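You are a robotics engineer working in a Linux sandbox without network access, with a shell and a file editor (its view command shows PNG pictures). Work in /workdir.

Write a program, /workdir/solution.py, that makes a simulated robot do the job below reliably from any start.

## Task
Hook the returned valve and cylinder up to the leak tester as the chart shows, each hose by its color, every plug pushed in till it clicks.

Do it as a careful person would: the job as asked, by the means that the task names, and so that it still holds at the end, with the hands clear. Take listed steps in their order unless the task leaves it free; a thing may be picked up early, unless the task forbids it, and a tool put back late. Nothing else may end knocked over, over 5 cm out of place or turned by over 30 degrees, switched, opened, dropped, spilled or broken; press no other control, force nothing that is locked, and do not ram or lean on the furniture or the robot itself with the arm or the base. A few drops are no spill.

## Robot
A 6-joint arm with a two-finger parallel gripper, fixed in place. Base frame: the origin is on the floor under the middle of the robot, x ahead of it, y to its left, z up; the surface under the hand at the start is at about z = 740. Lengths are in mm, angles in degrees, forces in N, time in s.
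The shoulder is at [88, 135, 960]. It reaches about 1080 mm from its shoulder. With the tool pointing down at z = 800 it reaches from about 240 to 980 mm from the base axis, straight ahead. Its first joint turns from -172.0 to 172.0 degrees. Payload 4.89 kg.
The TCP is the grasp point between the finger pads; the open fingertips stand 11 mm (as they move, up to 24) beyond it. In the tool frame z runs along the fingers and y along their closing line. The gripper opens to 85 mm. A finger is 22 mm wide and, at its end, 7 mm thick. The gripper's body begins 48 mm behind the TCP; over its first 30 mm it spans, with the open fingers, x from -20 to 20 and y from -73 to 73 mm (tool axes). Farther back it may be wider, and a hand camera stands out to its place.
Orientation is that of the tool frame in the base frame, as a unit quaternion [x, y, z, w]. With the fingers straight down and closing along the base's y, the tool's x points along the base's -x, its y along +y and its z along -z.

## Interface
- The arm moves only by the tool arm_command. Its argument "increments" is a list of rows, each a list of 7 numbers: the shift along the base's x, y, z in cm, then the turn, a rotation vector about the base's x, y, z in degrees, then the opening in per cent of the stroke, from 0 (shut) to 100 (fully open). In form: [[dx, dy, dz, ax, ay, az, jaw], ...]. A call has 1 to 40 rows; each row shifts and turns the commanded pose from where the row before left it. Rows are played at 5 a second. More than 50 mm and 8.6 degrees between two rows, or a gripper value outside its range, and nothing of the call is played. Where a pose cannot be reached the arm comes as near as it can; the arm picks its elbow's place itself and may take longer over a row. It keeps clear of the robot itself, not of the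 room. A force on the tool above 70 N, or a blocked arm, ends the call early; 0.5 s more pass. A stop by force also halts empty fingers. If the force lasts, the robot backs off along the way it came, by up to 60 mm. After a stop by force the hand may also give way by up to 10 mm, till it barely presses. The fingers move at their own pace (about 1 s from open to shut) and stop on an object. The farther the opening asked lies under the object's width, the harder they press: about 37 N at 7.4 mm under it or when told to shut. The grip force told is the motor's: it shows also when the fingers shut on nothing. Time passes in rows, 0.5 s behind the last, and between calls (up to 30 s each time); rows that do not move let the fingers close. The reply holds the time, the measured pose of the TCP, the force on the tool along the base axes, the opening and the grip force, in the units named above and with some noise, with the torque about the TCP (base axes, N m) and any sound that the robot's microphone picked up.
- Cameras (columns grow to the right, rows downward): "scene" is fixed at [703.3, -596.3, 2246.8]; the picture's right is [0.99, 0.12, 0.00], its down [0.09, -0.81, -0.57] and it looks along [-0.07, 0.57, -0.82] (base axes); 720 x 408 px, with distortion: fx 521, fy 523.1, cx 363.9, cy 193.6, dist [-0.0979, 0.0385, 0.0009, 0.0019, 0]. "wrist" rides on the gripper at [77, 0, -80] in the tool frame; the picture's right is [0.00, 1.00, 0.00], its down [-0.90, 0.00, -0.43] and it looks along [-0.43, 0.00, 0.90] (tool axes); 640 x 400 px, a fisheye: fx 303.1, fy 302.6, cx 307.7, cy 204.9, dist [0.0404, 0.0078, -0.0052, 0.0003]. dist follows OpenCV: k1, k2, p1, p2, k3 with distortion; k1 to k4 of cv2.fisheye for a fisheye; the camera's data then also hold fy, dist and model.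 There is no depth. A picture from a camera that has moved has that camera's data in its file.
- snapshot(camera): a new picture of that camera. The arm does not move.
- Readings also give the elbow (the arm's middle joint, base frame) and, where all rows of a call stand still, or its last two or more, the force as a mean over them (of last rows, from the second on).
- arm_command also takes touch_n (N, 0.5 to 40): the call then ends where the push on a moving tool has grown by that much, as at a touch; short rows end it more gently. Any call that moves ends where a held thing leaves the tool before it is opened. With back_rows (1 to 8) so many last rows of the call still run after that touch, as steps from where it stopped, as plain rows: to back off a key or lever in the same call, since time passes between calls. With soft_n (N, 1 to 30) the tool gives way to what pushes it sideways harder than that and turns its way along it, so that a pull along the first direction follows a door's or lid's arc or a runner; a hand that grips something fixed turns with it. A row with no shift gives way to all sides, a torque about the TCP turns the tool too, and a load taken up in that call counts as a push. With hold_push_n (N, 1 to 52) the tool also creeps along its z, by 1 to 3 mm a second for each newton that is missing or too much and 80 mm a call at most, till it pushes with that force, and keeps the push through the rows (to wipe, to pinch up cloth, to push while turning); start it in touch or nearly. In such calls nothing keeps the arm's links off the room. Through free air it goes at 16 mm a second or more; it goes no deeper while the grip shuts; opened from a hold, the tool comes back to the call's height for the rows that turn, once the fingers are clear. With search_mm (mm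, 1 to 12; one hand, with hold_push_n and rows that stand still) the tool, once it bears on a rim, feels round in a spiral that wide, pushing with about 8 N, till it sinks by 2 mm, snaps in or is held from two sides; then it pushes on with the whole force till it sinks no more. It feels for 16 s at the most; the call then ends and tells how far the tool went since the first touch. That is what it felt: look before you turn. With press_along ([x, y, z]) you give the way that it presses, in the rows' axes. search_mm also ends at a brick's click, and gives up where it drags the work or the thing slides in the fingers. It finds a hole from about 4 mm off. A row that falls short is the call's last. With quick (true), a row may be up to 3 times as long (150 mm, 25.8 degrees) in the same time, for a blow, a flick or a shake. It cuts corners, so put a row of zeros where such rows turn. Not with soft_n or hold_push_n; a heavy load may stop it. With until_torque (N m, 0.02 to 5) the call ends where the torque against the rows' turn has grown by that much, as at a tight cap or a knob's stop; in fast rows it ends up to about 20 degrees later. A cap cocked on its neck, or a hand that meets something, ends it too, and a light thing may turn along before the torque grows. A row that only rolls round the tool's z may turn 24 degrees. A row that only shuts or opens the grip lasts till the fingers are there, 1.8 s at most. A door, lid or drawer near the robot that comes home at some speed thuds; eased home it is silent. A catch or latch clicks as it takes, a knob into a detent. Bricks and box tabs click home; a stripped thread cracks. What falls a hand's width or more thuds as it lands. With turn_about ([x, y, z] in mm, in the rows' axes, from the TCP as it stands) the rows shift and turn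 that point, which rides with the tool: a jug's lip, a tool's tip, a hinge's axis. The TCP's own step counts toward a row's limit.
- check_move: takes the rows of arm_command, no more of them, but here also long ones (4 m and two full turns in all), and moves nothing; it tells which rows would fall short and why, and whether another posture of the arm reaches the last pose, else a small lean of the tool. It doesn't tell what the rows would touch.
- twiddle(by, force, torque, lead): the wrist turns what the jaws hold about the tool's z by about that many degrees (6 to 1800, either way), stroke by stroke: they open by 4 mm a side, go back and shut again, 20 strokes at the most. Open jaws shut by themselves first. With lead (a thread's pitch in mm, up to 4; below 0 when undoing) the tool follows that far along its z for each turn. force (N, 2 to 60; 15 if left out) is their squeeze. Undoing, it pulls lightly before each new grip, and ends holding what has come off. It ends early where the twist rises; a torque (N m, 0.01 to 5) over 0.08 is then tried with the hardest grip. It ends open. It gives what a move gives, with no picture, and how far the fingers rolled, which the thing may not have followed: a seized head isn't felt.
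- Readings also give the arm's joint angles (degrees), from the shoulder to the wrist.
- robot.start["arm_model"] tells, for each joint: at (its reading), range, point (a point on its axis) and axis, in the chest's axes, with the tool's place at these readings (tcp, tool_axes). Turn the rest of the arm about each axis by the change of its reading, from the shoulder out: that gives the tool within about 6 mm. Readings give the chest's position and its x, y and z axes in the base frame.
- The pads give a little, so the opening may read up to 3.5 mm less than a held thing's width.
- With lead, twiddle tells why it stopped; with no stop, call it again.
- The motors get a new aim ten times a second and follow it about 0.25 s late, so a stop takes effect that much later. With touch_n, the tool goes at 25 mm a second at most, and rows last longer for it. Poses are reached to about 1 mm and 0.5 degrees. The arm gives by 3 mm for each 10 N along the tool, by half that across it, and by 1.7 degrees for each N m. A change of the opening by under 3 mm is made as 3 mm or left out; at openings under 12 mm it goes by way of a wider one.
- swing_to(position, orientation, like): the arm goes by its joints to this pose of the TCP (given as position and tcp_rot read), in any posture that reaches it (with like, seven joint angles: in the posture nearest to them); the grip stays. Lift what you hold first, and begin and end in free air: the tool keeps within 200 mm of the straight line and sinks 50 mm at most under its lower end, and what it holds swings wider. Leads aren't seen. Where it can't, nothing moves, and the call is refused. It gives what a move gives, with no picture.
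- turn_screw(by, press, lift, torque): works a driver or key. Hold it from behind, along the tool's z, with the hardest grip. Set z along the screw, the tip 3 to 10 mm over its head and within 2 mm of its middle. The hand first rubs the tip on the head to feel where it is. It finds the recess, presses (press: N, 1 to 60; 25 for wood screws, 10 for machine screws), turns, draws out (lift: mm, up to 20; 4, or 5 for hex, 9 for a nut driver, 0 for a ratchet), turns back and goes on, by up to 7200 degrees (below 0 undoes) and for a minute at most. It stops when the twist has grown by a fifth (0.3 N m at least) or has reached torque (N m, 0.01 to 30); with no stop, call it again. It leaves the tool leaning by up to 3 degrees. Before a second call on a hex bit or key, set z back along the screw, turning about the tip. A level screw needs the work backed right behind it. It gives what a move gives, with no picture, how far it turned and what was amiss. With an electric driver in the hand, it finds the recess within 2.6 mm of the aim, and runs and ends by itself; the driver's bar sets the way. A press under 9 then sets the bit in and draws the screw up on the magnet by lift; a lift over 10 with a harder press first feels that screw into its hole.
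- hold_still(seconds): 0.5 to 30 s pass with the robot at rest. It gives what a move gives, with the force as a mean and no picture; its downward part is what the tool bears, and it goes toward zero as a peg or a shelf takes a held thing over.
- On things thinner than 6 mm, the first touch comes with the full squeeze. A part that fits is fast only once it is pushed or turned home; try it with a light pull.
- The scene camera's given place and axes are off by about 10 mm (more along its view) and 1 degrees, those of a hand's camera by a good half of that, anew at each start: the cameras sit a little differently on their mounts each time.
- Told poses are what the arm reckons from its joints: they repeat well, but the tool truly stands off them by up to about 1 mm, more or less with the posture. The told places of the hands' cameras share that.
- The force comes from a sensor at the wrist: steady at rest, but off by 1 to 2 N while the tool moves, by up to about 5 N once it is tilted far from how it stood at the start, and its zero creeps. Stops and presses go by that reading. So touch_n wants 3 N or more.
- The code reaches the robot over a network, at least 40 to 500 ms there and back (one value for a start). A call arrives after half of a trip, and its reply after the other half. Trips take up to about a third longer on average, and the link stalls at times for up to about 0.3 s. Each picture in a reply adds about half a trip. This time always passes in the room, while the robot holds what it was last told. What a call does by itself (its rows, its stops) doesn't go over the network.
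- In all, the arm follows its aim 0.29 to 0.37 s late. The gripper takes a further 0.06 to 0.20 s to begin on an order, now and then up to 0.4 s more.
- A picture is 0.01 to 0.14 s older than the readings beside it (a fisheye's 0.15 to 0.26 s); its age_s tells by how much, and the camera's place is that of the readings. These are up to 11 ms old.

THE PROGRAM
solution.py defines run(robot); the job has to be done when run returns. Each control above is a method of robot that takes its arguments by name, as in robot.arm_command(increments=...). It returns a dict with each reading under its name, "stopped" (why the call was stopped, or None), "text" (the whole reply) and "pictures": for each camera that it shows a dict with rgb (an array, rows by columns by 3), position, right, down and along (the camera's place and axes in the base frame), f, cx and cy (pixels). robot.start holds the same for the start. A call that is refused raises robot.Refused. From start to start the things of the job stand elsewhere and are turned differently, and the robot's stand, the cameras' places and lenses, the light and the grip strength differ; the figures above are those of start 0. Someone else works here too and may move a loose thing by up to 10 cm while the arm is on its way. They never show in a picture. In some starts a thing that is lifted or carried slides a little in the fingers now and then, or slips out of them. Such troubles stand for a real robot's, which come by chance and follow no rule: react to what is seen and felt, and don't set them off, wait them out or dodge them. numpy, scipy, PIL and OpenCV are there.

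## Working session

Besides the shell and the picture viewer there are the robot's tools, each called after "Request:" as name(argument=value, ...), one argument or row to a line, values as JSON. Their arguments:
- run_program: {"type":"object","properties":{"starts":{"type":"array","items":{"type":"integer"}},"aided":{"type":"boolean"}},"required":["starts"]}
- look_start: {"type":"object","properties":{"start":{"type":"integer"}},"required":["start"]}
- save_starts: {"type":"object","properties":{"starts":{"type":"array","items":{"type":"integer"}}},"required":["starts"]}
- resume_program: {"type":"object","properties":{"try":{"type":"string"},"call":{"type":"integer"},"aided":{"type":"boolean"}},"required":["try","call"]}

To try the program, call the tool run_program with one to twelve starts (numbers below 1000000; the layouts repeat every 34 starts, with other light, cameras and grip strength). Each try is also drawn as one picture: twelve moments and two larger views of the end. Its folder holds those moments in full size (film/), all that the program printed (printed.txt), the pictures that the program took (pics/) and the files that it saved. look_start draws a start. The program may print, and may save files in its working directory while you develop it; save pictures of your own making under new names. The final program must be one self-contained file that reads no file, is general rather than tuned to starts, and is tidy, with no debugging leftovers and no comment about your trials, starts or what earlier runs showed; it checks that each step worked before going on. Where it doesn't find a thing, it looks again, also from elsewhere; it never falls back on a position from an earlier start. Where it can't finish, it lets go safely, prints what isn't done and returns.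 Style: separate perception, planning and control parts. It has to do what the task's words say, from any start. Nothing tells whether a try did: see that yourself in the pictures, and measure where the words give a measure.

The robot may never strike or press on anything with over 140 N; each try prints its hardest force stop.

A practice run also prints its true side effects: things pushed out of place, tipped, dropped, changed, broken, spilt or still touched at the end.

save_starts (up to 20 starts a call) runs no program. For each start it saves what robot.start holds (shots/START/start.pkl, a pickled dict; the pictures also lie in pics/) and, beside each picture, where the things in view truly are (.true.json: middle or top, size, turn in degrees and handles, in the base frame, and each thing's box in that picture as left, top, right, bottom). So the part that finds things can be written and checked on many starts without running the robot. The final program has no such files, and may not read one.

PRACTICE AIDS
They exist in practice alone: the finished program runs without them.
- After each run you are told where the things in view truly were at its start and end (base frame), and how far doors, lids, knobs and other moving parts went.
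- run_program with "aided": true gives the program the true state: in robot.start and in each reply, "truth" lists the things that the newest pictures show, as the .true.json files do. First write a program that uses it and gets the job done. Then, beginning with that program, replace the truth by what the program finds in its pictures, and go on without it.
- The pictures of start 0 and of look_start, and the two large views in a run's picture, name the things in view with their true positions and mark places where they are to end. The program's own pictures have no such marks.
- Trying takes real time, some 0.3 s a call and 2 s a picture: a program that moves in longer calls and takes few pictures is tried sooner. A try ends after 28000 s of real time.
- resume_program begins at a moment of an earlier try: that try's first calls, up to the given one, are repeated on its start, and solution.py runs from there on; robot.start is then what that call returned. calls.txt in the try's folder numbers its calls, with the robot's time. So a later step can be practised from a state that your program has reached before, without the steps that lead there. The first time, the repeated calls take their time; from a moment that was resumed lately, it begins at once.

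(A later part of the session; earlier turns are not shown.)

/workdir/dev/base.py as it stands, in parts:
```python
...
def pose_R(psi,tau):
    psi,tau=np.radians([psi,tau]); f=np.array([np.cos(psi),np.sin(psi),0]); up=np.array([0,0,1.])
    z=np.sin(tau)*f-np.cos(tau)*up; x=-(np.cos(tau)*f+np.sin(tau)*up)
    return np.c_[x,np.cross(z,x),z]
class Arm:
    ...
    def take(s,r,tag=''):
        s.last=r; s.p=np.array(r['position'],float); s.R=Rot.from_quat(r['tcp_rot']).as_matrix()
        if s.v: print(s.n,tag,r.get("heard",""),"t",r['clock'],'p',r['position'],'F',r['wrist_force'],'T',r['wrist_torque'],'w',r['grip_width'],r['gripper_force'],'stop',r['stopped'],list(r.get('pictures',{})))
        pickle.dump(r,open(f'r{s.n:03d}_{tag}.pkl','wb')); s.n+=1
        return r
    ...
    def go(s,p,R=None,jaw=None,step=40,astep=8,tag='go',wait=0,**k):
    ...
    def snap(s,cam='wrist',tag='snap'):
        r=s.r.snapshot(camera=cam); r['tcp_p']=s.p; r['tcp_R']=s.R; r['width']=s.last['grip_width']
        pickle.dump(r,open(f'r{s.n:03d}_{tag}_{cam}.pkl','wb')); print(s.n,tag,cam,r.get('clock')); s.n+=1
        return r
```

Request:
resume_program(
  try="007_start2",
  call=36,
  aided=true,
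)

```text
start 2: the program ran to its end; ended at 240 s after 112 calls; force stops 0; side effects: leak green hose b is still touched; picture: runs/008_start2/film.png
truly, at the start (base frame, mm): blue air hose middle [444.0, 322.0, 744.0]; blue hose plug middle [549.0, 224.0, 748.0], turned 73.0 degrees; blue hose plug middle [578.0, 268.0, 748.0], turned -146.0 degrees; green air hose middle [505.0, 461.0, 744.0]; green hose plug middle [596.0, 350.0, 748.0], turned -166.0 degrees; green hose plug middle [630.0, 390.0, 748.0], turned -174.0 degrees; red air hose middle [876.0, 87.0, 744.0]; red hose plug middle [807.0, 213.0, 748.0], turned 167.0 degrees; red hose plug middle [856.0, 229.0, 748.0], turned 37.0 degrees; yellow air hose middle [723.0, 44.0, 744.0]; yellow hose plug middle [638.0, 160.0, 748.0], turned 172.0 degrees; yellow hose plug middle [685.0, 183.0, 748.0], turned 155.0 degrees
truly, at the end (base frame, mm): blue air hose middle [442.0, 319.0, 744.0]; blue hose plug middle [549.0, 224.0, 749.0], turned 72.0 degrees; blue hose plug middle [578.0, 268.0, 749.0], turned -179.0 degrees; green air hose middle [458.0, 424.0, 747.0]; green hose plug middle [600.0, 365.0, 749.0], turned 90.0 degrees; green hose plug middle [572.0, 530.0, 784.0], turned -110.0 degrees; red air hose middle [876.0, 87.0, 744.0]; red hose plug middle [807.0, 213.0, 748.0], turned 167.0 degrees; red hose plug middle [856.0, 229.0, 748.0], turned 37.0 degrees; yellow air hose middle [723.0, 44.0, 744.0]; yellow hose plug middle [638.0, 160.0, 748.0], turned 172.0 degrees; yellow hose plug middle [685.0, 183.0, 748.0], turned 155.0 degrees; hook-up chart middle [910.0, 539.0, 873.0], turned -45.0 degrees
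 0)  | d 2.5 0.3 0.3 F -1.8 -1.4 -0.9  | d 4.3 -0.0 0.1 F -7.1 -0.8 0.1  | d 8.3 -0.2 0.3 F -10.3 -0.8 0.2  [([1.9, 4.8, -0.8], 92)]
14 snap wrist None
(1.5, 0, 0, 0)  | d 2.4 -0.5 0.3 F -2.8 -2.5 0.2  | d 4.6 -0.9 0.4 F -7.6 -5.0 0.6  | d 7.8 -0.9 -0.1 F -10.7 -7.2 0.1  [([1.0, 6.8, -0.8], 92)]
21 snap wrist None
(-1.5, 0, 0, 0)  | d 2.4 1.2 -0.3 F -3.4 2.8 0.1  | d 4.6 1.3 -0.0 F -7.2 5.1 -0.5  | d 7.8 1.1 -0.0 F -10.8 8.1 -0.4  [([4.9, 1.9, -0.8], 91)]
28 snap wrist None
(2.5, 0, 0, 0)  | d 1.4 -1.0 -0.1 F -6.1 -2.0 1.0  | d 6.6 -1.8 -0.0 F -6.0 -6.2 -0.0  | d 7.5 -1.5 -0.1 F -10.1 -8.9 0.7  [([-0.3, 8.1, -0.8], 92)]
34 snap wrist None
(-2.5, 0, 0, 0)  | d 0.2 -0.4 -0.6 F -8.0 0.2 -0.6  | d 1.0 -0.9 -1.1 F -25.6 -3.6 -0.6  [([5.2, 8.6, 1.2], 88)]
40 snap wrist None
(4, 0, 0, 0)  | d 1.0 0.3 0.1 F -5.2 -0.2 0.9  | d 1.2 0.9 -0.6 F -21.3 0.6 2.3  [([5.8, 6.0, -0.8], 89)]
46 snap wrist None
(-4, 0, 0, 0)  | d 1.0 -0.2 -0.9 F -6.1 -0.7 -0.7  | d 1.3 -0.0 -0.6 F -19.9 -1.7 -0.7  [([4.1, 6.7, 1.2], 90)]
53 snap wrist None
(0, 2, 0, 0)  | d 2.4 -0.2 -0.0 F 0.0 0.2 -0.2  | d 5.1 -0.1 0.2 F -5.0 0.9 0.3  | d 8.8 0.1 -0.1 F -5.9 1.3 -0.4  [([1.9, 2.8, -0.8], 89)]
59 snap wrist None
(0, -2, 0, 0)  | d 0.8 -0.2 -0.1 F -5.7 1.0 1.1  | d 1.2 -0.2 -0.1 F -21.5 0.2 2.9  [([4.9, 6.8, -0.8], 90)]
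66 snap wrist None
(0, 3.5, 0, 0)  | d 2.0 0.5 -0.2 F -1.0 -0.0 -0.3  | d 5.0 0.1 -0.7 F -5.7 0.6 -3.2  | d 8.0 -0.1 -0.0 F -10.5 0.9 -2.7  [([1.9, 2.8, -0.3], 85)]
72 snap wrist None
(0, -3.5, 0, 0)  | d 1.4 -0.7 -0.1 F -3.2 -0.0 -0.2  | d 2.0 -0.5 0.2 F -16.4 -0.2 2.3  [([2.9, 5.8, -1.3], 85)]
79 snap wrist None
(0, 5, 0, 0)  | d 2.4 0.3 0.5 F 0.3 0.1 -0.2  | d 4.8 0.1 -0.2 F -6.9 0.2 -0.1  | d 6.3 0.1 -0.4 F -14.9 1.1 -0.7  [([2.9, 3.8, -0.8], 84)]
85 snap wrist None
(0, -5, 0, 0)  | d 1.6 0.2 -0.3 F -4.3 -0.6 0.6  | d 1.9 0.1 -0.3 F -16.5 -1.1 2.2  [([2.9, 4.8, -1.8], 84)]
91 snap wrist None
(0, 0, 6, 0)  | d 1.9 0.3 0.8 F -5.8 0.5 1.4  | d 2.0 0.1 0.4 F -19.4 1.0 4.5  [([3.8, 4.7, -1.8], 85)]
98 snap wrist None
(0, 0, 12, 0)  | d 2.5 0.2 1.1 F -1.2 1.2 1.0  | d 3.0 0.6 1.3 F -10.9 0.9 3.3  | d 5.8 0.2 -1.1 F -20.9 3.0 3.1  [([4.5, 5.4, -0.8], 96)]
105 snap wrist None
(0, 0, 0, 6)  | d 4.0 -0.2 -0.5 F -0.7 -0.1 -0.1  | d 4.7 -0.2 -0.7 F -3.5 -1.0 -1.9  | d 6.2 -0.1 -0.5 F -14.6 -1.5 -0.8  [([1.8, 3.7, 0.0], 101)]
112 snap wrist None
(0, 0, 0, 12)  | d 2.9 -0.7 0.1 F -0.4 0.7 0.2  | d 4.2 0.3 -0.1 F -6.9 -0.9 0.5  | d 5.2 0.2 -0.5 F -19.7 -0.2 -0.3  [([3.5, 5.4, -0.2], 108)]
```

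```bash
cd /workdir; cat dev/base.py > solution.py; cat >> solution.py <<'E'
def dirv(d): return np.array([np.cos(np.radians(d)),np.sin(np.radians(d)),0])
up=np.array([0,0,1.]); OFF=np.array([.92,-.4,.28])
def run(robot):
    Arm.v=False
    a=Arm(robot); a.jaw=0
    port=np.array([591.4,547.5,789.8])-OFF; f=dirv(45); l=dirv(135)
    R=pose_R(45,30)
    at=lambda gap: port-f*gap-27*f-21.7*R[:,2]
    def rel(d,n=1,wait=2,tag='',**k):
        r=a.take(robot.arm_command(increments=[[*(np.array(d)/n/10).tolist(),0,0,0,a.jaw]]*n+[[0,0,0,0,0,0,a.jaw]]*wait,**k))
        F=np.array(r.get('mean force',r['wrist_force'])); e=a.p-at(0)
        print(tag,f"d {e@f:.1f} {e@l:.1f} {e[2]:.1f} F {F@f:.1f} {F@l:.1f} {F[2]:.1f} {r.get('heard','')} w {r['grip_width']} {r['gripper_force']}",r['stopped'],r['clock'],[k for k in r if k not in a.r.start])
        return r
    def tr():
        r=a.snap(); G=a.p+21.7*a.R[:,2]+OFF
        print('   plug',[(((np.array(t['centre'])-G)@np.c_[f,l,up]).round(1),((port+OFF-t['centre'])@f).round(1),t['tilt']) for t in r['truth'] if t['name']=='green hose plug' and t['centre'][2]>770])
    a.go(at(3),R,wait=2); tr()
    rel(10*f,10,touch_n=12,tag='enter'); tr()
    for i in range(12):
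        r=rel(1.5*f,2,tag='push'); 
        if r.get('heard'): break
    tr()
    for i in range(6):
        r=rel(-2*f,2,tag='pull')
        if np.array(r['mean force'])@f>10: break
    tr()
    a.jaw=30; rel(0*f,tag='open'); tr()
    a.go(a.p-16*f,R,step=5,wait=2); a.jaw=0; rel(0*f,wait=5,tag='collar'); tr()
    a.jaw=30; rel(0*f,tag='open')
    a.go(a.p-7*f,R,step=5,wait=2); a.jaw=0; rel(0*f,wait=5,tag='collar2'); tr()
    for i in range(8):
        r=rel(2*f,2,tag='push')
        if np.array(r['mean force'])@f<-45: break
    tr()
    a.jaw=30; rel(0*f,tag='open'); a.go(at(-7),R,step=5,wait=2); a.jaw=0; rel(0*f,wait=5,tag='sleeve'); tr()
    for i in range(10):
        r=rel(2*f,2,tag='push')
        if np.array(r['mean force'])@f<-48: break
    tr()
    a.jaw=30; rel(0*f,tag='open'); a.go(a.p-40*R[:,2],R,step=10,wait=2); tr(); a.snap('scene')
E
```

```text
(no output)
```

Request:
resume_program(
  try="007_start2",
  call=36,
  aided=true,
)

```text
start 2: the program ran to its end; ended at 139 s after 50 calls; force stops 0; side effects: none; picture: runs/009_start2/film.png
truly, at the start (base frame, mm): blue air hose middle [444.0, 322.0, 744.0]; blue hose plug middle [549.0, 224.0, 748.0], turned 73.0 degrees; blue hose plug middle [578.0, 268.0, 748.0], turned -146.0 degrees; green air hose middle [505.0, 461.0, 744.0]; green hose plug middle [596.0, 350.0, 748.0], turned -166.0 degrees; green hose plug middle [630.0, 390.0, 748.0], turned -174.0 degrees; red air hose middle [876.0, 87.0, 744.0]; red hose plug middle [807.0, 213.0, 748.0], turned 167.0 degrees; red hose plug middle [856.0, 229.0, 748.0], turned 37.0 degrees; yellow air hose middle [723.0, 44.0, 744.0]; yellow hose plug middle [638.0, 160.0, 748.0], turned 172.0 degrees; yellow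 hose plug middle [685.0, 183.0, 748.0], turned 155.0 degrees
truly, at the end (base frame, mm): blue air hose middle [443.0, 319.0, 744.0]; blue hose plug middle [549.0, 224.0, 748.0], turned 69.0 degrees; blue hose plug middle [578.0, 268.0, 748.0], turned -152.0 degrees; green air hose middle [459.0, 435.0, 755.0]; green hose plug middle [594.0, 363.0, 749.0], turned -101.0 degrees; green hose plug middle [582.0, 540.0, 790.0], turned -58.0 degrees; red air hose middle [876.0, 87.0, 744.0]; red hose plug middle [807.0, 213.0, 748.0], turned 167.0 degrees; red hose plug middle [856.0, 229.0, 748.0], turned 37.0 degrees; yellow air hose middle [723.0, 44.0, 744.0]; yellow hose plug middle [638.0, 160.0, 748.0], turned 172.0 degrees; yellow hose plug middle [685.0, 183.0, 748.0], turned 155.0 degrees; hook-up chart middle [910.0, 539.0, 873.0], turned -45.0 degrees
1.2 1.4  w 16.8 31.5 None 73.3 []
push d 10.1 -0.0 0.8 F -18.1 0.2 1.8  w 16.8 31.9 None 75.1 []
push d 13.5 -0.0 0.6 F -13.8 0.6 0.8 snap w 16.8 31.6 None 76.8 ['heard']
12 snap wrist None
   plug [(array([ 1.7,  1.3, -0.3]), np.float64(12.0), 91)]
pull d 13.5 -0.0 0.5 F -7.0 1.2 0.3  w 16.8 31.6 None 79.0 []
pull d 13.3 0.1 0.3 F -0.9 -0.0 -0.3  w 16.8 31.6 None 80.7 []
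pull d 13.3 -0.0 0.2 F 6.5 0.7 -1.0  w 16.8 32.1 None 82.5 []
pull d 12.8 -0.4 -0.1 F 12.1 1.6 -1.8  w 16.8 31.6 None 84.3 []
17 snap wrist None
   plug [(array([ 1.4,  0.9, -0.8]), np.float64(12.7), 92)]
open d 12.7 -0.3 -0.1 F -0.5 -0.2 -0.1  w 25.6 0.0 None 87.0 []
19 snap wrist None
   plug [(array([ 1.5,  0.9, -0.8]), np.float64(12.7), 92)]
collar d -7.2 -0.4 0.5 F -0.2 0.4 0.3  w 13.6 31.7 None 92.2 []
22 snap wrist None
   plug [(array([21.8,  1.2, -1.2]), np.float64(12.7), 92)]
open d -7.2 -0.4 0.5 F 0.0 -0.1 0.1  w 26.0 0.0 None 94.3 []
collar2 d -14.1 -0.2 1.1 F -1.7 0.7 1.3  w 5.6 30.4 None 98.8 []
26 snap wrist None
   plug [(array([29.1,  1.5, -1.9]), np.float64(12.0), 93)]
push d -14.0 -0.5 0.9 F -6.0 1.3 2.5  w 5.6 31.0 None 101.0 []
push d -13.4 -0.2 0.9 F -12.1 0.7 3.4  w 5.6 31.0 None 102.8 []
push d -12.7 -0.2 1.0 F -16.6 -0.0 3.9  w 5.6 30.6 None 104.5 []
push d -12.2 -0.2 1.0 F -19.6 0.2 4.4  w 5.6 30.6 None 106.3 []
push d -11.3 -0.2 1.0 F -23.9 1.0 5.8  w 6.0 30.8 None 108.0 []
push d -10.7 -0.1 1.4 F -28.5 0.5 6.9  w 6.0 31.1 None 109.8 []
push d -10.1 -0.2 1.9 F -31.7 0.8 7.2  w 6.0 31.1 None 111.5 []
push d -9.5 -0.3 2.2 F -36.1 1.5 8.6  w 6.0 31.1 None 113.2 []
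35 snap wrist None
   plug [(array([25. ,  1.6, -2.7]), np.float64(12.0), 94)]
open d -12.1 -0.4 2.8 F -0.4 0.0 0.1  w 26.0 0.1 None 117.2 []
sleeve d 15.7 0.3 -2.1 F -16.2 0.2 4.2  w 16.8 28.3 None 122.0 []
39 snap wrist None
   plug [(array([-1.1,  1.1,  2.1]), np.float64(12.0), 91)]
push d 15.9 0.3 -2.0 F -23.3 -0.4 4.8  w 16.8 28.3 None 124.2 []
push d 15.9 0.3 -2.0 F -27.2 0.6 5.9  w 16.8 28.6 None 125.9 []
push d 16.0 0.3 -1.9 F -34.1 -0.3 6.9  w 16.8 28.7 None 127.6 []
push d 16.2 0.1 -1.8 F -41.5 -1.2 7.5  w 16.8 27.6 None 129.3 []
push d 16.3 0.1 -1.7 F -47.6 0.3 8.2  w 16.8 28.4 None 131.0 []
push d 16.4 0.1 -1.6 F -53.9 -0.8 9.3  w 16.8 28.2 None 132.8 []
46 snap wrist None
   plug [(array([-1.2,  1.3,  1.9]), np.float64(12.0), 90)]
open d 16.3 0.1 -1.6 F -0.3 -0.1 0.6  w 25.6 0.0 None 135.8 []
49 snap wrist None
   plug [(array([  1.6,   1.5, -32.4]), np.float64(12.0), 90)]
50 snap scene None
```

```bash
cd /workdir; R=$(ls -d runs/* | tail -1); grep -v "snap wrist" $R/printed.txt
```

```text
   plug [(array([ 1.8,  1.2, -0.5]), np.float64(28.2), 90)]
enter d 4.3 -0.3 0.6 F -7.0 0.3 0.9  w 16.8 31.3 None 64.1 []
   plug [(array([ 1.6,  0.9, -0.3]), np.float64(21.1), 90)]
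push d 7.3 -0.2 0.5 F -4.7 0.3 -0.1  w 16.8 32.2 None 66.2 []
push d 7.9 -0.2 0.6 F -7.2 -0.1 0.2  w 16.8 31.9 None 68.0 []
push d 8.5 -0.2 0.7 F -9.9 0.0 0.7  w 16.8 31.6 None 69.8 []
push d 9.0 -0.3 0.8 F -12.5 0.6 1.1  w 16.8 31.5 None 71.6 []
push d 9.3 -0.3 0.9 F -15.1 1.2 1.4  w 16.8 31.5 None 73.3 []
push d 10.1 -0.0 0.8 F -18.1 0.2 1.8  w 16.8 31.9 None 75.1 []
push d 13.5 -0.0 0.6 F -13.8 0.6 0.8 snap w 16.8 31.6 None 76.8 ['heard']
   plug [(array([ 1.7,  1.3, -0.3]), np.float64(12.0), 91)]
pull d 13.5 -0.0 0.5 F -7.0 1.2 0.3  w 16.8 31.6 None 79.0 []
pull d 13.3 0.1 0.3 F -0.9 -0.0 -0.3  w 16.8 31.6 None 80.7 []
pull d 13.3 -0.0 0.2 F 6.5 0.7 -1.0  w 16.8 32.1 None 82.5 []
pull d 12.8 -0.4 -0.1 F 12.1 1.6 -1.8  w 16.8 31.6 None 84.3 []
   plug [(array([ 1.4,  0.9, -0.8]), np.float64(12.7), 92)]
open d 12.7 -0.3 -0.1 F -0.5 -0.2 -0.1  w 25.6 0.0 None 87.0 []
   plug [(array([ 1.5,  0.9, -0.8]), np.float64(12.7), 92)]
collar d -7.2 -0.4 0.5 F -0.2 0.4 0.3  w 13.6 31.7 None 92.2 []
   plug [(array([21.8,  1.2, -1.2]), np.float64(12.7), 92)]
open d -7.2 -0.4 0.5 F 0.0 -0.1 0.1  w 26.0 0.0 None 94.3 []
collar2 d -14.1 -0.2 1.1 F -1.7 0.7 1.3  w 5.6 30.4 None 98.8 []
   plug [(array([29.1,  1.5, -1.9]), np.float64(12.0), 93)]
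push d -14.0 -0.5 0.9 F -6.0 1.3 2.5  w 5.6 31.0 None 101.0 []
push d -13.4 -0.2 0.9 F -12.1 0.7 3.4  w 5.6 31.0 None 102.8 []
push d -12.7 -0.2 1.0 F -16.6 -0.0 3.9  w 5.6 30.6 None 104.5 []
push d -12.2 -0.2 1.0 F -19.6 0.2 4.4  w 5.6 30.6 None 106.3 []
push d -11.3 -0.2 1.0 F -23.9 1.0 5.8  w 6.0 30.8 None 108.0 []
push d -10.7 -0.1 1.4 F -28.5 0.5 6.9  w 6.0 31.1 None 109.8 []
push d -10.1 -0.2 1.9 F -31.7 0.8 7.2  w 6.0 31.1 None 111.5 []
push d -9.5 -0.3 2.2 F -36.1 1.5 8.6  w 6.0 31.1 None 113.2 []
   plug [(array([25. ,  1.6, -2.7]), np.float64(12.0), 94)]
open d -12.1 -0.4 2.8 F -0.4 0.0 0.1  w 26.0 0.1 None 117.2 []
sleeve d 15.7 0.3 -2.1 F -16.2 0.2 4.2  w 16.8 28.3 None 122.0 []
   plug [(array([-1.1,  1.1,  2.1]), np.float64(12.0), 91)]
push d 15.9 0.3 -2.0 F -23.3 -0.4 4.8  w 16.8 28.3 None 124.2 []
push d 15.9 0.3 -2.0 F -27.2 0.6 5.9  w 16.8 28.6 None 125.9 []
push d 16.0 0.3 -1.9 F -34.1 -0.3 6.9  w 16.8 28.7 None 127.6 []
push d 16.2 0.1 -1.8 F -41.5 -1.2 7.5  w 16.8 27.6 None 129.3 []
push d 16.3 0.1 -1.7 F -47.6 0.3 8.2  w 16.8 28.4 None 131.0 []
push d 16.4 0.1 -1.6 F -53.9 -0.8 9.3  w 16.8 28.2 None 132.8 []
   plug [(array([-1.2,  1.3,  1.9]), np.float64(12.0), 90)]
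open d 16.3 0.1 -1.6 F -0.3 -0.1 0.6  w 25.6 0.0 None 135.8 []
   plug [(array([  1.6,   1.5, -32.4]), np.float64(12.0), 90)]
50 snap scene None
```

```bash
mkdir -p /workdir/src; cd /workdir/src; cat > 00_head.py <<'E'
"""Hook the valve and the cylinder up to the leak tester with four colour-coded hoses.

Lengths are in mm, angles in degrees, forces in N.  The station frame has its origin on the
bench under the middle of the valve's port row, x into the devices, y to the left and z up.
"""
from dataclasses import dataclass, replace
from itertools import combinations, product

import cv2
import numpy as np
from scipy import ndimage
from scipy.optimize import least_squares, minimize
from scipy.spatial import cKDTree
from scipy.spatial.transform import Rotation

# ======================================================================================
# The job and the equipment
# ======================================================================================

CHART = {
    "green": ("LEAK", "VENT"),
    "blue": ("SUPPLY", "IN"),
    "red": ("A", "REAR"),
    "yellow": ("B", "NOSE"),
}
PORT_Y = {"SUPPLY": 300, "LEAK": 220, "VENT": 90, "IN": 30,
          "A": -30, "B": -90, "REAR": -190, "NOSE": -310}
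PORT_HEIGHT = 50.0
BENCH_Z = 740.0
UP = np.array([0.0, 0.0, 1.0])


# ======================================================================================
# Geometry
# ======================================================================================

def direction(heading, pitch=0.0):
    h, p = np.radians([heading, pitch])
    return np.array([np.cos(h) * np.cos(p), np.sin(h) * np.cos(p), np.sin(p)])


def heading_of(vector):
    return float(np.degrees(np.arctan2(vector[1], vector[0])))


def wrap(angle):
    return (angle + 180.0) % 360.0 - 180.0


def unit(vectors):
    return vectors / np.maximum(np.linalg.norm(vectors, axis=-1, keepdims=True), 1e-9)


@dataclass(frozen=True)
class Pose:
    """A tool pose.  The fingers point down, leaning by `lean` towards `heading`, and close
    across it; the camera trails behind.  `roll` turns the tool about the heading."""
    position: np.ndarray
    heading: float
    lean: float = 0.0
    roll: float = 0.0

    @property
    def axes(self):
        turn = Rotation.from_euler("ZXY", [self.heading, self.roll, 180.0 - self.lean], degrees=True)
        return turn.as_matrix()

    def shifted(self, shift):
        return replace(self, position=self.position + shift)

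    def towards(self, other, share):
        pairs = zip(vars(self).values(), vars(other).values())
        return Pose(*(a + (b - a) * share for a, b in pairs))

    @staticmethod
    def of(position, axes, near_heading):
        heading, roll, rest = Rotation.from_matrix(axes).as_euler("ZXY", degrees=True)
        return Pose(np.array(position, float), near_heading + wrap(heading - near_heading),
                    wrap(180.0 - rest), roll)


@dataclass(frozen=True)
class Station:
    """The row of tester, valve and cylinder, as it stands in the base frame."""
    origin: np.ndarray
    heading: float

    @property
    def axes(self):
        return Rotation.from_euler("z", self.heading, degrees=True).as_matrix()

    def to_base(self, points):
        return self.origin + np.asarray(points, float) @ self.axes.T

    def to_local(self, points):
        return (np.asarray(points, float) - self.origin) @ self.axes

    def port(self, name):
        return self.to_base([0.0, PORT_Y[name], PORT_HEIGHT])


E
cat > 10_camera.py <<'E'
# ======================================================================================
# Perception: pictures
# ======================================================================================

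class View:
    """One picture, with the lens and the place it was taken from."""

    def __init__(self, picture, position=None, axes=None):
        self.picture = picture
        self.position = np.array(picture["position"] if position is None else position, float)
        self.axes = self.told_axes(picture) if axes is None else axes
        self.focal = np.array([picture["f"], picture.get("fy", picture["f"])])
        self.centre = np.array([picture["cx"], picture["cy"]])

    @staticmethod
    def told_axes(picture):
        return np.column_stack([picture["right"], picture["down"], picture["along"]]).astype(float)

    def project(self, points):
        """Pixels of base-frame points, for an array of any shape."""
        x, y, z = np.moveaxis((points - self.position) @ self.axes, -1, 0)
        k = self.picture.get("dist", np.zeros(5))
        if self.picture.get("model") == "fisheye":
            radius = np.maximum(np.hypot(x, y), 1e-9)
            angle = np.minimum(np.arctan2(radius, z), 1.5)
            scale = angle * np.polyval([k[3], k[2], k[1], k[0], 1.0], angle ** 2) / radius
            u, v = x * scale, y * scale
        else:
            x, y = x / np.maximum(z, 1.0), y / np.maximum(z, 1.0)
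            r2 = x * x + y * y
            scale = np.polyval([k[4], k[1], k[0], 1.0], np.minimum(r2, 1.0))
            u = x * scale + 2 * k[2] * x * y + k[3] * (r2 + 2 * x * x)
            v = y * scale + 2 * k[3] * x * y + k[2] * (r2 + 2 * y * y)
        return np.stack([u, v], axis=-1) * self.focal + self.centre

    def shows(self, points, margin=0.0):
        size = np.array(self.picture["rgb"].shape[1::-1])
        pixels = self.project(points)
        return np.all((pixels >= margin) & (pixels <= size - 1 - margin), axis=-1)

    def sample(self, image, points):
        """The values of `image` where a 2-d grid of points appears in it."""
        pixels = self.project(points).astype(np.float32)
        return cv2.remap(image, pixels[..., 0], pixels[..., 1], cv2.INTER_LINEAR)


def plane_grid(centre, across, along, half_across, half_along, step):
    """Points of a plane: columns run along `across`, rows along `along`."""
    a = np.arange(-half_across, half_across + step / 2, step)
    b = np.arange(-half_along, half_along + step / 2, step)
    return centre + a[None, :, None] * across + b[:, None, None] * along


def balanced(picture):
    """The picture in floats with its colour cast taken out; the bench is grey."""
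    rgb = picture["rgb"].astype(np.float32)
    sample = rgb[::4, ::4].reshape(-1, 3)
    top, low = sample.max(axis=1), sample.min(axis=1)
    grey = sample[(top > 60) & (top < 250) & (low > 0.7 * top)]
    if len(grey) > 200:
        rgb /= np.median(grey / grey.mean(axis=1, keepdims=True), axis=0)
    return cv2.GaussianBlur(rgb, (0, 0), 0.6)


def hue_and_saturation(rgb):
    hue = cv2.cvtColor(rgb, cv2.COLOR_RGB2HSV)[..., 0]
    top = rgb.max(axis=2)
    return hue, (top - rgb.min(axis=2)) / (top + 15.0)


def ramp(values, zero, one):
    return np.clip((values - zero) / (one - zero), 0.0, 1.0)


def brassiness(rgb):
    hue, saturation = hue_and_saturation(rgb)
    return saturation * ramp(np.abs(wrap(hue - 40.0)), 35.0, 20.0)


def peaks(response, least, spacing):
    """Rows and columns of the local maxima of a map, strongest first."""
    rows, cols = np.nonzero((response >= ndimage.maximum_filter(response, spacing)) & (response > least))
    order = np.argsort(-response[rows, cols])
    return rows[order], cols[order]


E
cat > 20_station.py <<'E'
# ======================================================================================
# Perception: the station and the camera's seat
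# ======================================================================================

def guess_work_heading(pictures):
    """The direction from the robot in which vivid red and green things lie on the bench."""
    grid = plane_grid(np.array([0.0, 0.0, BENCH_Z]), np.eye(3)[0], np.eye(3)[1], 950, 950, 3.0)
    radius = np.linalg.norm(grid[..., :2], axis=2)
    total = np.zeros(3)
    for picture in pictures.values():
        hue, saturation = hue_and_saturation(balanced(picture))
        for wanted in (0.0, 135.0):
            vivid = ((saturation > 0.4) & (np.abs(wrap(hue - wanted)) < 20)).astype(np.float32)
            seen = (View(picture).sample(vivid, grid) > 0.5) & (radius > 350) & (radius < 950)
            if seen.sum() > 20:
                total += unit(np.median(grid[seen], axis=0) * [1, 1, 0])
    return heading_of(total) if total.any() else None


def find_station_roughly(view):
    """Fit the row of ports to the small round brass spots in a wide picture."""
    step = 2.5
    centre = np.append(view.position[:2] + 250 * unit(view.axes[:2, 1]), BENCH_Z + PORT_HEIGHT)
    grid = plane_grid(centre, np.eye(3)[0], np.eye(3)[1], 650, 650, step)
    brass = view.sample(brassiness(balanced(view.picture)), grid)
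    sigma = 8.0 / step
    xx, yy, xy = (ndimage.gaussian_filter(brass, sigma, order) for order in ((0, 2), (2, 0), (1, 1)))
    roundness = (-(xx + yy) / 2 - np.hypot((xx - yy) / 2, xy)) * sigma ** 2
    rows, cols = peaks(roundness, 0.008, 9)
    spots = grid[rows[:50], cols[:50], :2]
    if len(spots) < 5:
        return None
    tree, offsets = cKDTree(spots), np.array(list(PORT_Y.values()), float)
    best_score, best = 0.0, None
    for a, b in product(spots, spots):
        gap = np.linalg.norm(a - b)
        left = unit(a - b)
        ahead = np.array([left[1], -left[0]])
        if gap < 100 or ahead @ (a - view.position[:2]) < 0:
            continue
        for ya, yb in combinations(offsets, 2):
            if abs(gap / (ya - yb) - 1) < 0.04:
                stride = (a - b) / (ya - yb)
                misses = tree.query(a + (offsets - ya)[:, None] * stride)[0]
                score = np.exp(-(misses / 7.0) ** 2).sum()
                if score > best_score:
                    best_score = score
                    best = Station(np.append(a - ya * stride, BENCH_Z), heading_of(ahead))
    return best if best_score > 4.3 else None


PORT_STEP = 0.5


def port_template():
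    """A port seen squarely: a hexagonal brass ring."""
    grid = plane_grid(np.zeros(2), *np.eye(2), 13, 13, PORT_STEP)
    size = np.max([np.abs(grid @ direction(angle)[:2]) for angle in (0, 60, 120)], axis=0)
    ring = ramp(size, 10.2, 9.7) * ramp(size, 4.8, 5.3)
    return cv2.GaussianBlur(ring.astype(np.float32), (0, 0), 0.7 / PORT_STEP)


def find_ports(view, station, reach):
    """Pixels of the open ports that a picture shows within `reach` of their expected places."""
    ahead, left = station.axes[:, 0], station.axes[:, 1]
    brass, template, found = brassiness(balanced(view.picture)), port_template(), {}
    for name in PORT_Y:
        port = station.port(name)
        sight = port - view.position
        if not view.shows(port, 20) or np.linalg.norm(sight) > 400 or unit(sight) @ ahead < 0.45:
            continue
        patch = view.sample(brass, plane_grid(port, left, UP, 13 + reach, 13 + reach, PORT_STEP))
        match = cv2.matchTemplate(patch, template, cv2.TM_CCOEFF_NORMED)
        row, col = np.unravel_index(np.argmax(match), match.shape)
        if match[row, col] < 0.85 or not 0 < min(row, col) <= max(row, col) < len(match) - 1:
            continue
        lines = match[row, col - 1:col + 2], match[row - 1:row + 2, col]
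        fine = [(a - c) / (2 * (a - 2 * b + c)) for a, b, c in lines]
        across, up = (np.array([col, row]) + fine) * PORT_STEP - reach
        found[name] = view.project(port + across * left + up * UP)
    return found


class CameraSeat:
    """Where the wrist camera sits on the tool, with a correction to what is told."""

    def __init__(self, offset, axes, correction=(0.0,) * 6):
        self.told = offset, axes
        self.correction = np.array(correction)
        self.offset = offset + axes @ self.correction[:3]
        self.turn = Rotation.from_rotvec(self.correction[3:], degrees=True).as_matrix()

    def corrected(self, correction):
        return CameraSeat(*self.told, correction)

    def view(self, picture, tcp):
        axes = View.told_axes(picture)
        return View(picture, tcp + axes @ self.told[1].T @ self.offset, axes @ self.turn)


def fit_station(seat, station, sightings):
    """Adjust the camera's seat and the station together to ports seen from several poses.

    `sightings` holds (picture, TCP position, {port: pixel}).  Returns both and the
    median miss in pixels."""
    def unpack(v):
        return seat.corrected(v[:6]), Station(v[6:9], v[9])

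    def misses(v):
        trial_seat, trial = unpack(v)
        return np.array([trial_seat.view(picture, tcp).project(trial.port(name)) - pixel
                         for picture, tcp, found in sightings for name, pixel in found.items()])

    def residuals(v):
        return np.concatenate([misses(v).ravel() / 0.4, v[:3] / 8.0, v[3:6] / 1.0, [(v[8] - BENCH_Z) / 5.0]])

    start = np.concatenate([seat.correction, station.origin, [station.heading]])
    solution = least_squares(residuals, start, loss="soft_l1").x
    return *unpack(solution), float(np.median(np.linalg.norm(misses(solution), axis=1)))


E
cat > 60_arm.py <<'E'
# ======================================================================================
# Control: the arm
# ======================================================================================

class Arm:
    """Moves the tool through poses and keeps the latest readings."""

    STROKE = 85.0

    def __init__(self, robot):
        self.robot = robot
        self.opening = self.STROKE
        self.sounds = []
        self._read(robot.start)
        self.aim = Pose.of(self.position, self.axes, 0.0)
        picture = robot.start["pictures"]["wrist"]
        self.seat = CameraSeat((picture["position"] - self.position) @ self.axes,
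                               self.axes.T @ View.told_axes(picture))

    def _read(self, reply):
        self.position = np.array(reply["position"], float)
        self.axes = Rotation.from_quat(reply["tcp_rot"]).as_matrix()
        self.joints = np.array(reply["joint angles"], float)
        self.force = np.array(reply.get("mean force", reply["wrist_force"]), float)
        self.width = reply["grip_width"]
        self.stopped = reply["stopped"]
        if reply.get("heard"):
            self.sounds.append(str(reply["heard"]))

    def move(self, *poses, step=35.0, turn=8.0, rest=0, **options):
        """Go through `poses` and stand still for `rest` rows.  False if stopped on the way."""
        path = [self.aim]
        for pose in poses:
            start = path[-1]
            angle = np.linalg.norm([pose.heading - start.heading,
                                    abs(pose.lean - start.lean) + abs(pose.roll - start.roll)])
            count = int(np.ceil(max(np.linalg.norm(pose.position - start.position) / step, angle / turn)))
            path += [start.towards(pose, (i + 1) / count) for i in range(count)]
        path += [path[-1]] * rest
        jaw = 100.0 * self.opening / self.STROKE
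        for first in range(0, len(path) - 1, 40):
            part = path[first:first + 41]
            rows = [[*((b.position - a.position) / 10).tolist(),
                     *Rotation.from_matrix(b.axes @ a.axes.T).as_rotvec(degrees=True).tolist(), jaw]
                    for a, b in zip(part, part[1:])]
            self._read(self.robot.arm_command(increments=rows, **options))
            self.aim = part[-1]
            if self.stopped:
                self.aim = Pose.of(self.position, self.axes, self.aim.heading)
                return False
        return True

    def set_opening(self, opening):
        self.opening = opening
        self.move(rest=1)

    def look(self):
        picture = self.robot.snapshot(camera="wrist")["pictures"]["wrist"]
        return self.seat.view(picture, self.position)


E
cat > ../dev/survey_test.py <<'E'
import pickle
def run(robot):
    arm=Arm(robot); log=[]
    snap=robot.snapshot
    def look(tag):
        r=robot.snapshot(camera='wrist'); p=r['pictures']['wrist']
        log.append(dict(tag=tag,picture=p,tcp=arm.position,axes=arm.axes,truth=r.get('truth'),width=arm.width,joints=arm.joints))
        return arm.seat.view(p,arm.position)
    g=guess_work_heading(robot.start['pictures'])
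    st=None
    for d in (0,30,-30,60,-60):
        h=g+d
        arm.move(Pose(direction(h)*520+UP*1060,h,10),rest=2)
        st=find_station_roughly(look('wide'))
        if st: break
    print('guess',round(g),d,st)
    sight=[]; reach=25
    for y,x,z,h in ((30,-170,200,0),(310,-130,150,-25),(190,-130,150,30),(40,-120,140,-35),(-60,-120,140,35),(-190,-120,140,-30),(-290,-130,150,25)):
        arm.move(Pose(st.to_base([x,y,z]),st.heading+h,15),rest=3)
        v=look('port'); f=find_ports(v,st,reach); sight.append((v.picture,arm.position,f))
        if sum(len(s[2]) for s in sight)>=3:
            arm.seat,st,miss=fit_station(arm.seat,st,sight); reach=12
            print(list(f),arm.seat.correction.round(2),st.origin.round(1),round(st.heading,2),round(miss,2))
    for y in (-130,130):
        arm.move(Pose(st.to_base([-120,y,240]),st.heading,-10),rest=2); look('over')
    T=[t for t in log[-1]['truth']+log[-2]['truth']]
    rng=np.random.default_rng(int(abs(st.origin[0])*100))
    for c in rng.permutation(list(CHART))[:2]:
        P=[np.array(t['centre']) for t in T if t['name']==c+' hose plug']; H=[np.array(t['corners']) for t in T if t['name']==c+' air hose']
        if not P or not H: continue
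        p=min(P,key=lambda q:st.to_local(q)[0])
        if st.to_local(p)[0]>-85: continue
        e=H[0][np.argmin(abs(np.linalg.norm(H[0]-p,axis=1)-23))]; h=st.heading+wrap(heading_of(p-e)-st.heading)
        if abs(h-st.heading)>110: continue
        arm.move(Pose(p+UP*200,h,0),Pose(p+UP*120+direction(h)*40,h,0),rest=2); look('top')
        arm.move(Pose(p+UP*100-direction(h)*10,h,25),rest=2); look('pre')
        arm.move(Pose(p+UP*200,h,0))
    pickle.dump(dict(log=log,seat=(arm.seat.told,arm.seat.correction),st=(st.origin,st.heading)),open('log.pkl','wb'))
E
cd ..; cat > tools/load.py <<'E'
import glob,pickle,sys
src=''.join(open(f).read() for f in sorted(glob.glob('/workdir/src/*.py')))
exec(compile(src,'src','exec'))
E
cat > /tmp/t.py <<'E'
exec(open('tools/load.py').read())
import json
exec(open('dev/base.py').read().split('class Arm')[0])
print(abs(Pose(np.zeros(3),40,25).axes-pose_R(40,25)).max(), Pose.of(np.zeros(3),Pose(np.zeros(3),140,-25,7).axes,0))
for s in range(40):
    d=pickle.load(open(f'shots/{s}/start.pkl','rb'))
    t=json.load(open(f'shots/{s}/pics/000_scene.true.json'))['things']
    P=np.array([x['centre'] for x in t if 'plug' in x['name']])
    print(s,round(heading_of(P.mean(0))),round(guess_work_heading(d['pictures'])),end=' | ')
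exec(open('dev/base.py').read().split('class Arm')[0])
p=pickle.load(open('runs/006_start2/r002_snap_wrist.pkl','rb'))['pictures']['wrist']
import time;t=time.time()
st=find_station_roughly(View(p));print(st,time.time()-t);print(find_ports(View(p),st,25))
E
python3 /tmp/t.py; cat src/*.py dev/survey_test.py > solution.py
```

```text
2.220446049250313e-16 Pose(position=array([0., 0., 0.]), heading=np.float64(140.0), lean=np.float64(-25.0), roll=np.float64(7.00000000000001))
0 28 29 | 1 23 26 | 2 21 20 | 3 31 35 | 4 35 36 | 5 24 26 | 6 32 34 | 7 34 34 | 8 36 34 | 9 28 29 | 10 28 26 | 11 32 28 | 12 33 36 | 13 24 20 | 14 32 32 | 15 24 28 | 16 31 35 | 17 23 27 | 18 33 34 | 19 -19 -19 | 20 24 26 | 21 -10 -13 | 22 32 32 | 23 23 26 | 24 67 67 | 25 28 31 | 26 30 33 | 27 28 29 | 28 18 21 | 29 29 28 | 30 33 35 | 31 -21 -20 | 32 22 19 | 33 22 24 | 34 28 25 | 35 23 25 | 36 21 22 | 37 31 37 | 38 35 36 | 39 24 27 | Station(origin=array([748.36160852, 395.63007395, 740.        ]), heading=44.60211903816541) 0.11055660247802734
{}
```

Request:
run_program(
  starts=[0,19,24],
  aided=true,
)

```text
start 0: the program ran to its end; ended at 43 s after 25 calls; force stops 0; side effects: none; picture: runs/010_start0/film.png
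truly, at the start (base frame, mm): blue air hose middle [446.0, 559.0, 744.0]; blue hose plug middle [455.0, 415.0, 748.0], turned 30.0 degrees; blue hose plug middle [506.0, 428.0, 748.0], turned 171.0 degrees; green air hose middle [596.0, 493.0, 744.0]; green hose plug middle [667.0, 368.0, 748.0], turned -176.0 degrees; green hose plug middle [707.0, 402.0, 748.0], turned 176.0 degrees; red air hose middle [885.0, 329.0, 802.0]; red hose plug middle [763.0, 323.0, 749.0], turned 124.0 degrees; red hose plug middle [778.0, 374.0, 748.0], turned -128.0 degrees; yellow air hose middle [830.0, 210.0, 744.0]; yellow hose plug middle [686.0, 216.0, 748.0], turned -137.0 degrees; yellow hose plug middle [698.0, 267.0, 748.0], turned -154.0 degrees
truly, at the end (base frame, mm): blue air hose middle [446.0, 559.0, 744.0]; blue hose plug middle [455.0, 415.0, 748.0], turned 30.0 degrees; blue hose plug middle [506.0, 428.0, 748.0], turned 171.0 degrees; green air hose middle [596.0, 493.0, 744.0]; green hose plug middle [667.0, 368.0, 748.0], turned -176.0 degrees; green hose plug middle [707.0, 402.0, 748.0], turned 176.0 degrees; red air hose middle [885.0, 329.0, 802.0]; red hose plug middle [763.0, 323.0, 749.0], turned 124.0 degrees; red hose plug middle [778.0, 374.0, 748.0], turned -128.0 degrees; yellow air hose middle [830.0, 210.0, 744.0]; yellow hose plug middle [686.0, 216.0, 748.0], turned -137.0 degrees; yellow hose plug middle [698.0, 267.0, 748.0], turned -154.0 degrees; hook-up chart middle [911.0, 533.0, 873.0], turned -48.0 degrees
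guess 29 0 Station(origin=array([741.48300397, 455.33674599, 740.        ]), heading=44.37949235216606)
['LEAK', 'VENT', 'IN', 'A'] [ 0.    0.29 -0.34 -0.03 -0.04 -0.04] [744.4 454.5 739.8] 44.6 0.05
['SUPPLY', 'LEAK'] [ 2.63  5.19  3.63 -0.06  0.21 -0.41] [746.2 462.7 739.9] 45.13 0.06
['SUPPLY', 'LEAK', 'VENT', 'IN'] [ 4.45  5.96  3.46  0.1   0.05 -0.29] [745.5 463.1 739.8] 44.95 0.04
['LEAK', 'VENT', 'IN', 'A'] [ 4.09  5.55  3.57  0.02  0.09 -0.34] [745.8 463.2 739.7] 45.01 0.08
['VENT', 'IN', 'A', 'REAR'] [ 4.12  5.62  3.51  0.03  0.06 -0.33] [745.9 463.1 739.7] 45.0 0.09
['IN', 'A', 'B', 'REAR', 'NOSE'] [ 4.15  5.76  3.51  0.04  0.06 -0.32] [745.9 463.2 739.8] 44.99 0.12
['REAR', 'NOSE'] [ 4.11  5.79  3.45  0.04  0.07 -0.32] [745.8 463.1 739.8] 44.99 0.12

start 19: the program ran to its end; ended at 35 s after 20 calls; force stops 0; side effects: none; picture: runs/010_start19/film.png
truly, at the start (base frame, mm): blue air hose middle [607.0, 23.0, 744.0]; blue hose plug middle [521.0, -97.0, 748.0], turned 2.0 degrees; blue hose plug middle [576.0, -114.0, 748.0], turned -18.0 degrees; green air hose middle [671.0, 65.0, 746.0]; green hose plug middle [675.0, -76.0, 749.0], turned -6.0 degrees; green hose plug middle [703.0, -73.0, 748.0], turned 5.0 degrees; red air hose middle [580.0, -371.0, 751.0]; red hose plug middle [648.0, -244.0, 749.0], turned 110.0 degrees; red hose plug middle [688.0, -277.0, 748.0], turned 121.0 degrees; yellow air hose middle [589.0, -511.0, 744.0]; yellow hose plug middle [515.0, -388.0, 748.0], turned -179.0 degrees; yellow hose plug middle [564.0, -370.0, 748.0], turned 145.0 degrees
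truly, at the end (base frame, mm): blue air hose middle [607.0, 23.0, 744.0]; blue hose plug middle [521.0, -97.0, 748.0], turned 2.0 degrees; blue hose plug middle [576.0, -114.0, 748.0], turned -18.0 degrees; green air hose middle [671.0, 65.0, 746.0]; green hose plug middle [675.0, -76.0, 749.0], turned -6.0 degrees; green hose plug middle [703.0, -73.0, 748.0], turned 5.0 degrees; red air hose middle [580.0, -371.0, 751.0]; red hose plug middle [648.0, -244.0, 749.0], turned 110.0 degrees; red hose plug middle [688.0, -277.0, 748.0], turned 121.0 degrees; yellow air hose middle [589.0, -511.0, 744.0]; yellow hose plug middle [515.0, -388.0, 748.0], turned -179.0 degrees; yellow hose plug middle [564.0, -370.0, 748.0], turned 145.0 degrees; hook-up chart middle [964.0, -260.0, 873.0], turned -90.0 degrees
guess -19 0 Station(origin=array([ 751.39207809, -205.28639607,  740.        ]), heading=-0.0)
['LEAK', 'VENT', 'IN', 'A', 'B'] [ 0.    0.75 -0.88 -0.09  0.07  0.06] [ 756.3 -204.2  739.5] -0.27 0.02
['SUPPLY', 'LEAK'] [ 1.14 -1.29 -2.54 -0.1   0.24 -0.13] [ 753.8 -201.8  739.6] -0.04 0.05
['SUPPLY', 'LEAK', 'VENT', 'IN'] [ 3.14 -2.52 -2.29 -0.38  0.19 -0.06] [ 754.  -200.2  740. ] -0.09 0.05
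['LEAK', 'VENT', 'IN', 'A', 'B', 'REAR'] [ 2.81 -2.54 -2.08 -0.42  0.24 -0.12] [ 754.4 -200.1  740.1] 0.0 0.11
['VENT', 'IN', 'A', 'B', 'REAR'] [ 2.95 -2.17 -2.29 -0.39  0.18 -0.11] [ 754.5 -200.3  740.3] -0.03 0.15
['IN', 'A', 'B', 'REAR', 'NOSE'] [ 2.95 -2.03 -2.28 -0.39  0.19 -0.12] [ 754.6 -200.2  740.4] -0.02 0.17
['REAR', 'NOSE'] [ 2.88 -1.91 -2.47 -0.39  0.2  -0.12] [ 754.5 -200.2  740.7] -0.03 0.18

start 24: the program ran to its end; ended at 59 s after 30 calls; force stops 0; side effects: none; picture: runs/010_start24/film.png
truly, at the start (base frame, mm): blue air hose middle [-52.0, 557.0, 744.0]; blue hose plug middle [84.0, 510.0, 748.0], turned 97.0 degrees; blue hose plug middle [92.0, 561.0, 748.0], turned -122.0 degrees; green air hose middle [-12.0, 677.0, 744.0]; green hose plug middle [131.0, 664.0, 748.0], turned -121.0 degrees; green hose plug middle [127.0, 716.0, 748.0], turned -128.0 degrees; red air hose middle [573.0, 704.0, 744.0]; red hose plug middle [432.0, 674.0, 748.0], turned -120.0 degrees; red hose plug middle [431.0, 726.0, 748.0], turned 110.0 degrees; yellow air hose middle [516.0, 467.0, 744.0]; yellow hose plug middle [380.0, 512.0, 748.0], turned -153.0 degrees; yellow hose plug middle [405.0, 558.0, 748.0], turned -170.0 degrees
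truly, at the end (base frame, mm): blue air hose middle [-52.0, 557.0, 744.0]; blue hose plug middle [84.0, 510.0, 748.0], turned 97.0 degrees; blue hose plug middle [92.0, 561.0, 748.0], turned -122.0 degrees; green air hose middle [-12.0, 677.0, 744.0]; green hose plug middle [131.0, 664.0, 748.0], turned -121.0 degrees; green hose plug middle [127.0, 716.0, 748.0], turned -128.0 degrees; red air hose middle [573.0, 704.0, 744.0]; red hose plug middle [432.0, 674.0, 748.0], turned -120.0 degrees; red hose plug middle [431.0, 726.0, 748.0], turned 110.0 degrees; yellow air hose middle [516.0, 467.0, 744.0]; yellow hose plug middle [380.0, 512.0, 748.0], turned -153.0 degrees; yellow hose plug middle [405.0, 558.0, 748.0], turned -170.0 degrees; hook-up chart middle [198.0, 982.0, 873.0], turned -2.0 degrees
guess 67 0 Station(origin=array([259.61822381, 759.73257372, 740.        ]), heading=90.49821161261364)
['LEAK', 'VENT', 'IN', 'A', 'B'] [ 0.   -0.59  0.7   0.06  0.07  0.06] [255.4 756.5 740.4] 89.83 0.02
['SUPPLY', 'LEAK'] [ 1.65 -0.56  0.08  0.22  0.32 -0.19] [252.  755.6 740.2] 90.16 0.05
['SUPPLY', 'LEAK', 'VENT', 'IN'] [ 3.61 -0.21 -0.67  0.42  0.2  -0.02] [250.8 754.8 739.9] 89.93 0.08
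['LEAK', 'VENT', 'IN', 'A', 'B', 'REAR'] [ 4.01 -0.03 -0.33  0.44  0.18 -0.04] [250.5 754.8 739.9] 89.95 0.14
['VENT', 'IN', 'A', 'B', 'REAR'] [ 3.96 -0.04 -0.5   0.44  0.17 -0.02] [250.6 754.8 739.9] 89.93 0.16
['IN', 'A', 'B', 'REAR', 'NOSE'] [ 4.05 -0.04 -0.36  0.41  0.15 -0.07] [250.5 754.9 740. ] 89.99 0.24
['REAR', 'NOSE'] [ 4.1  -0.17 -0.18  0.4   0.15 -0.07] [250.5 754.9 739.8] 89.99 0.24
```

```bash
cd /workdir; sed -i 's/^            print(list(f),.*$//; s/^    for y in (-130,130):/    print(arm.seat.correction.round(1),st.origin.round(1),round(st.heading,2),round(miss,2),sum(len(s[2]) for s in sight))\n    for y in (-130,130):/; s/    print(.guess.*/    if d: print("guess",d)/' dev/survey_test.py; cat src/*.py dev/survey_test.py > solution.py
```

```text
(no output)
```

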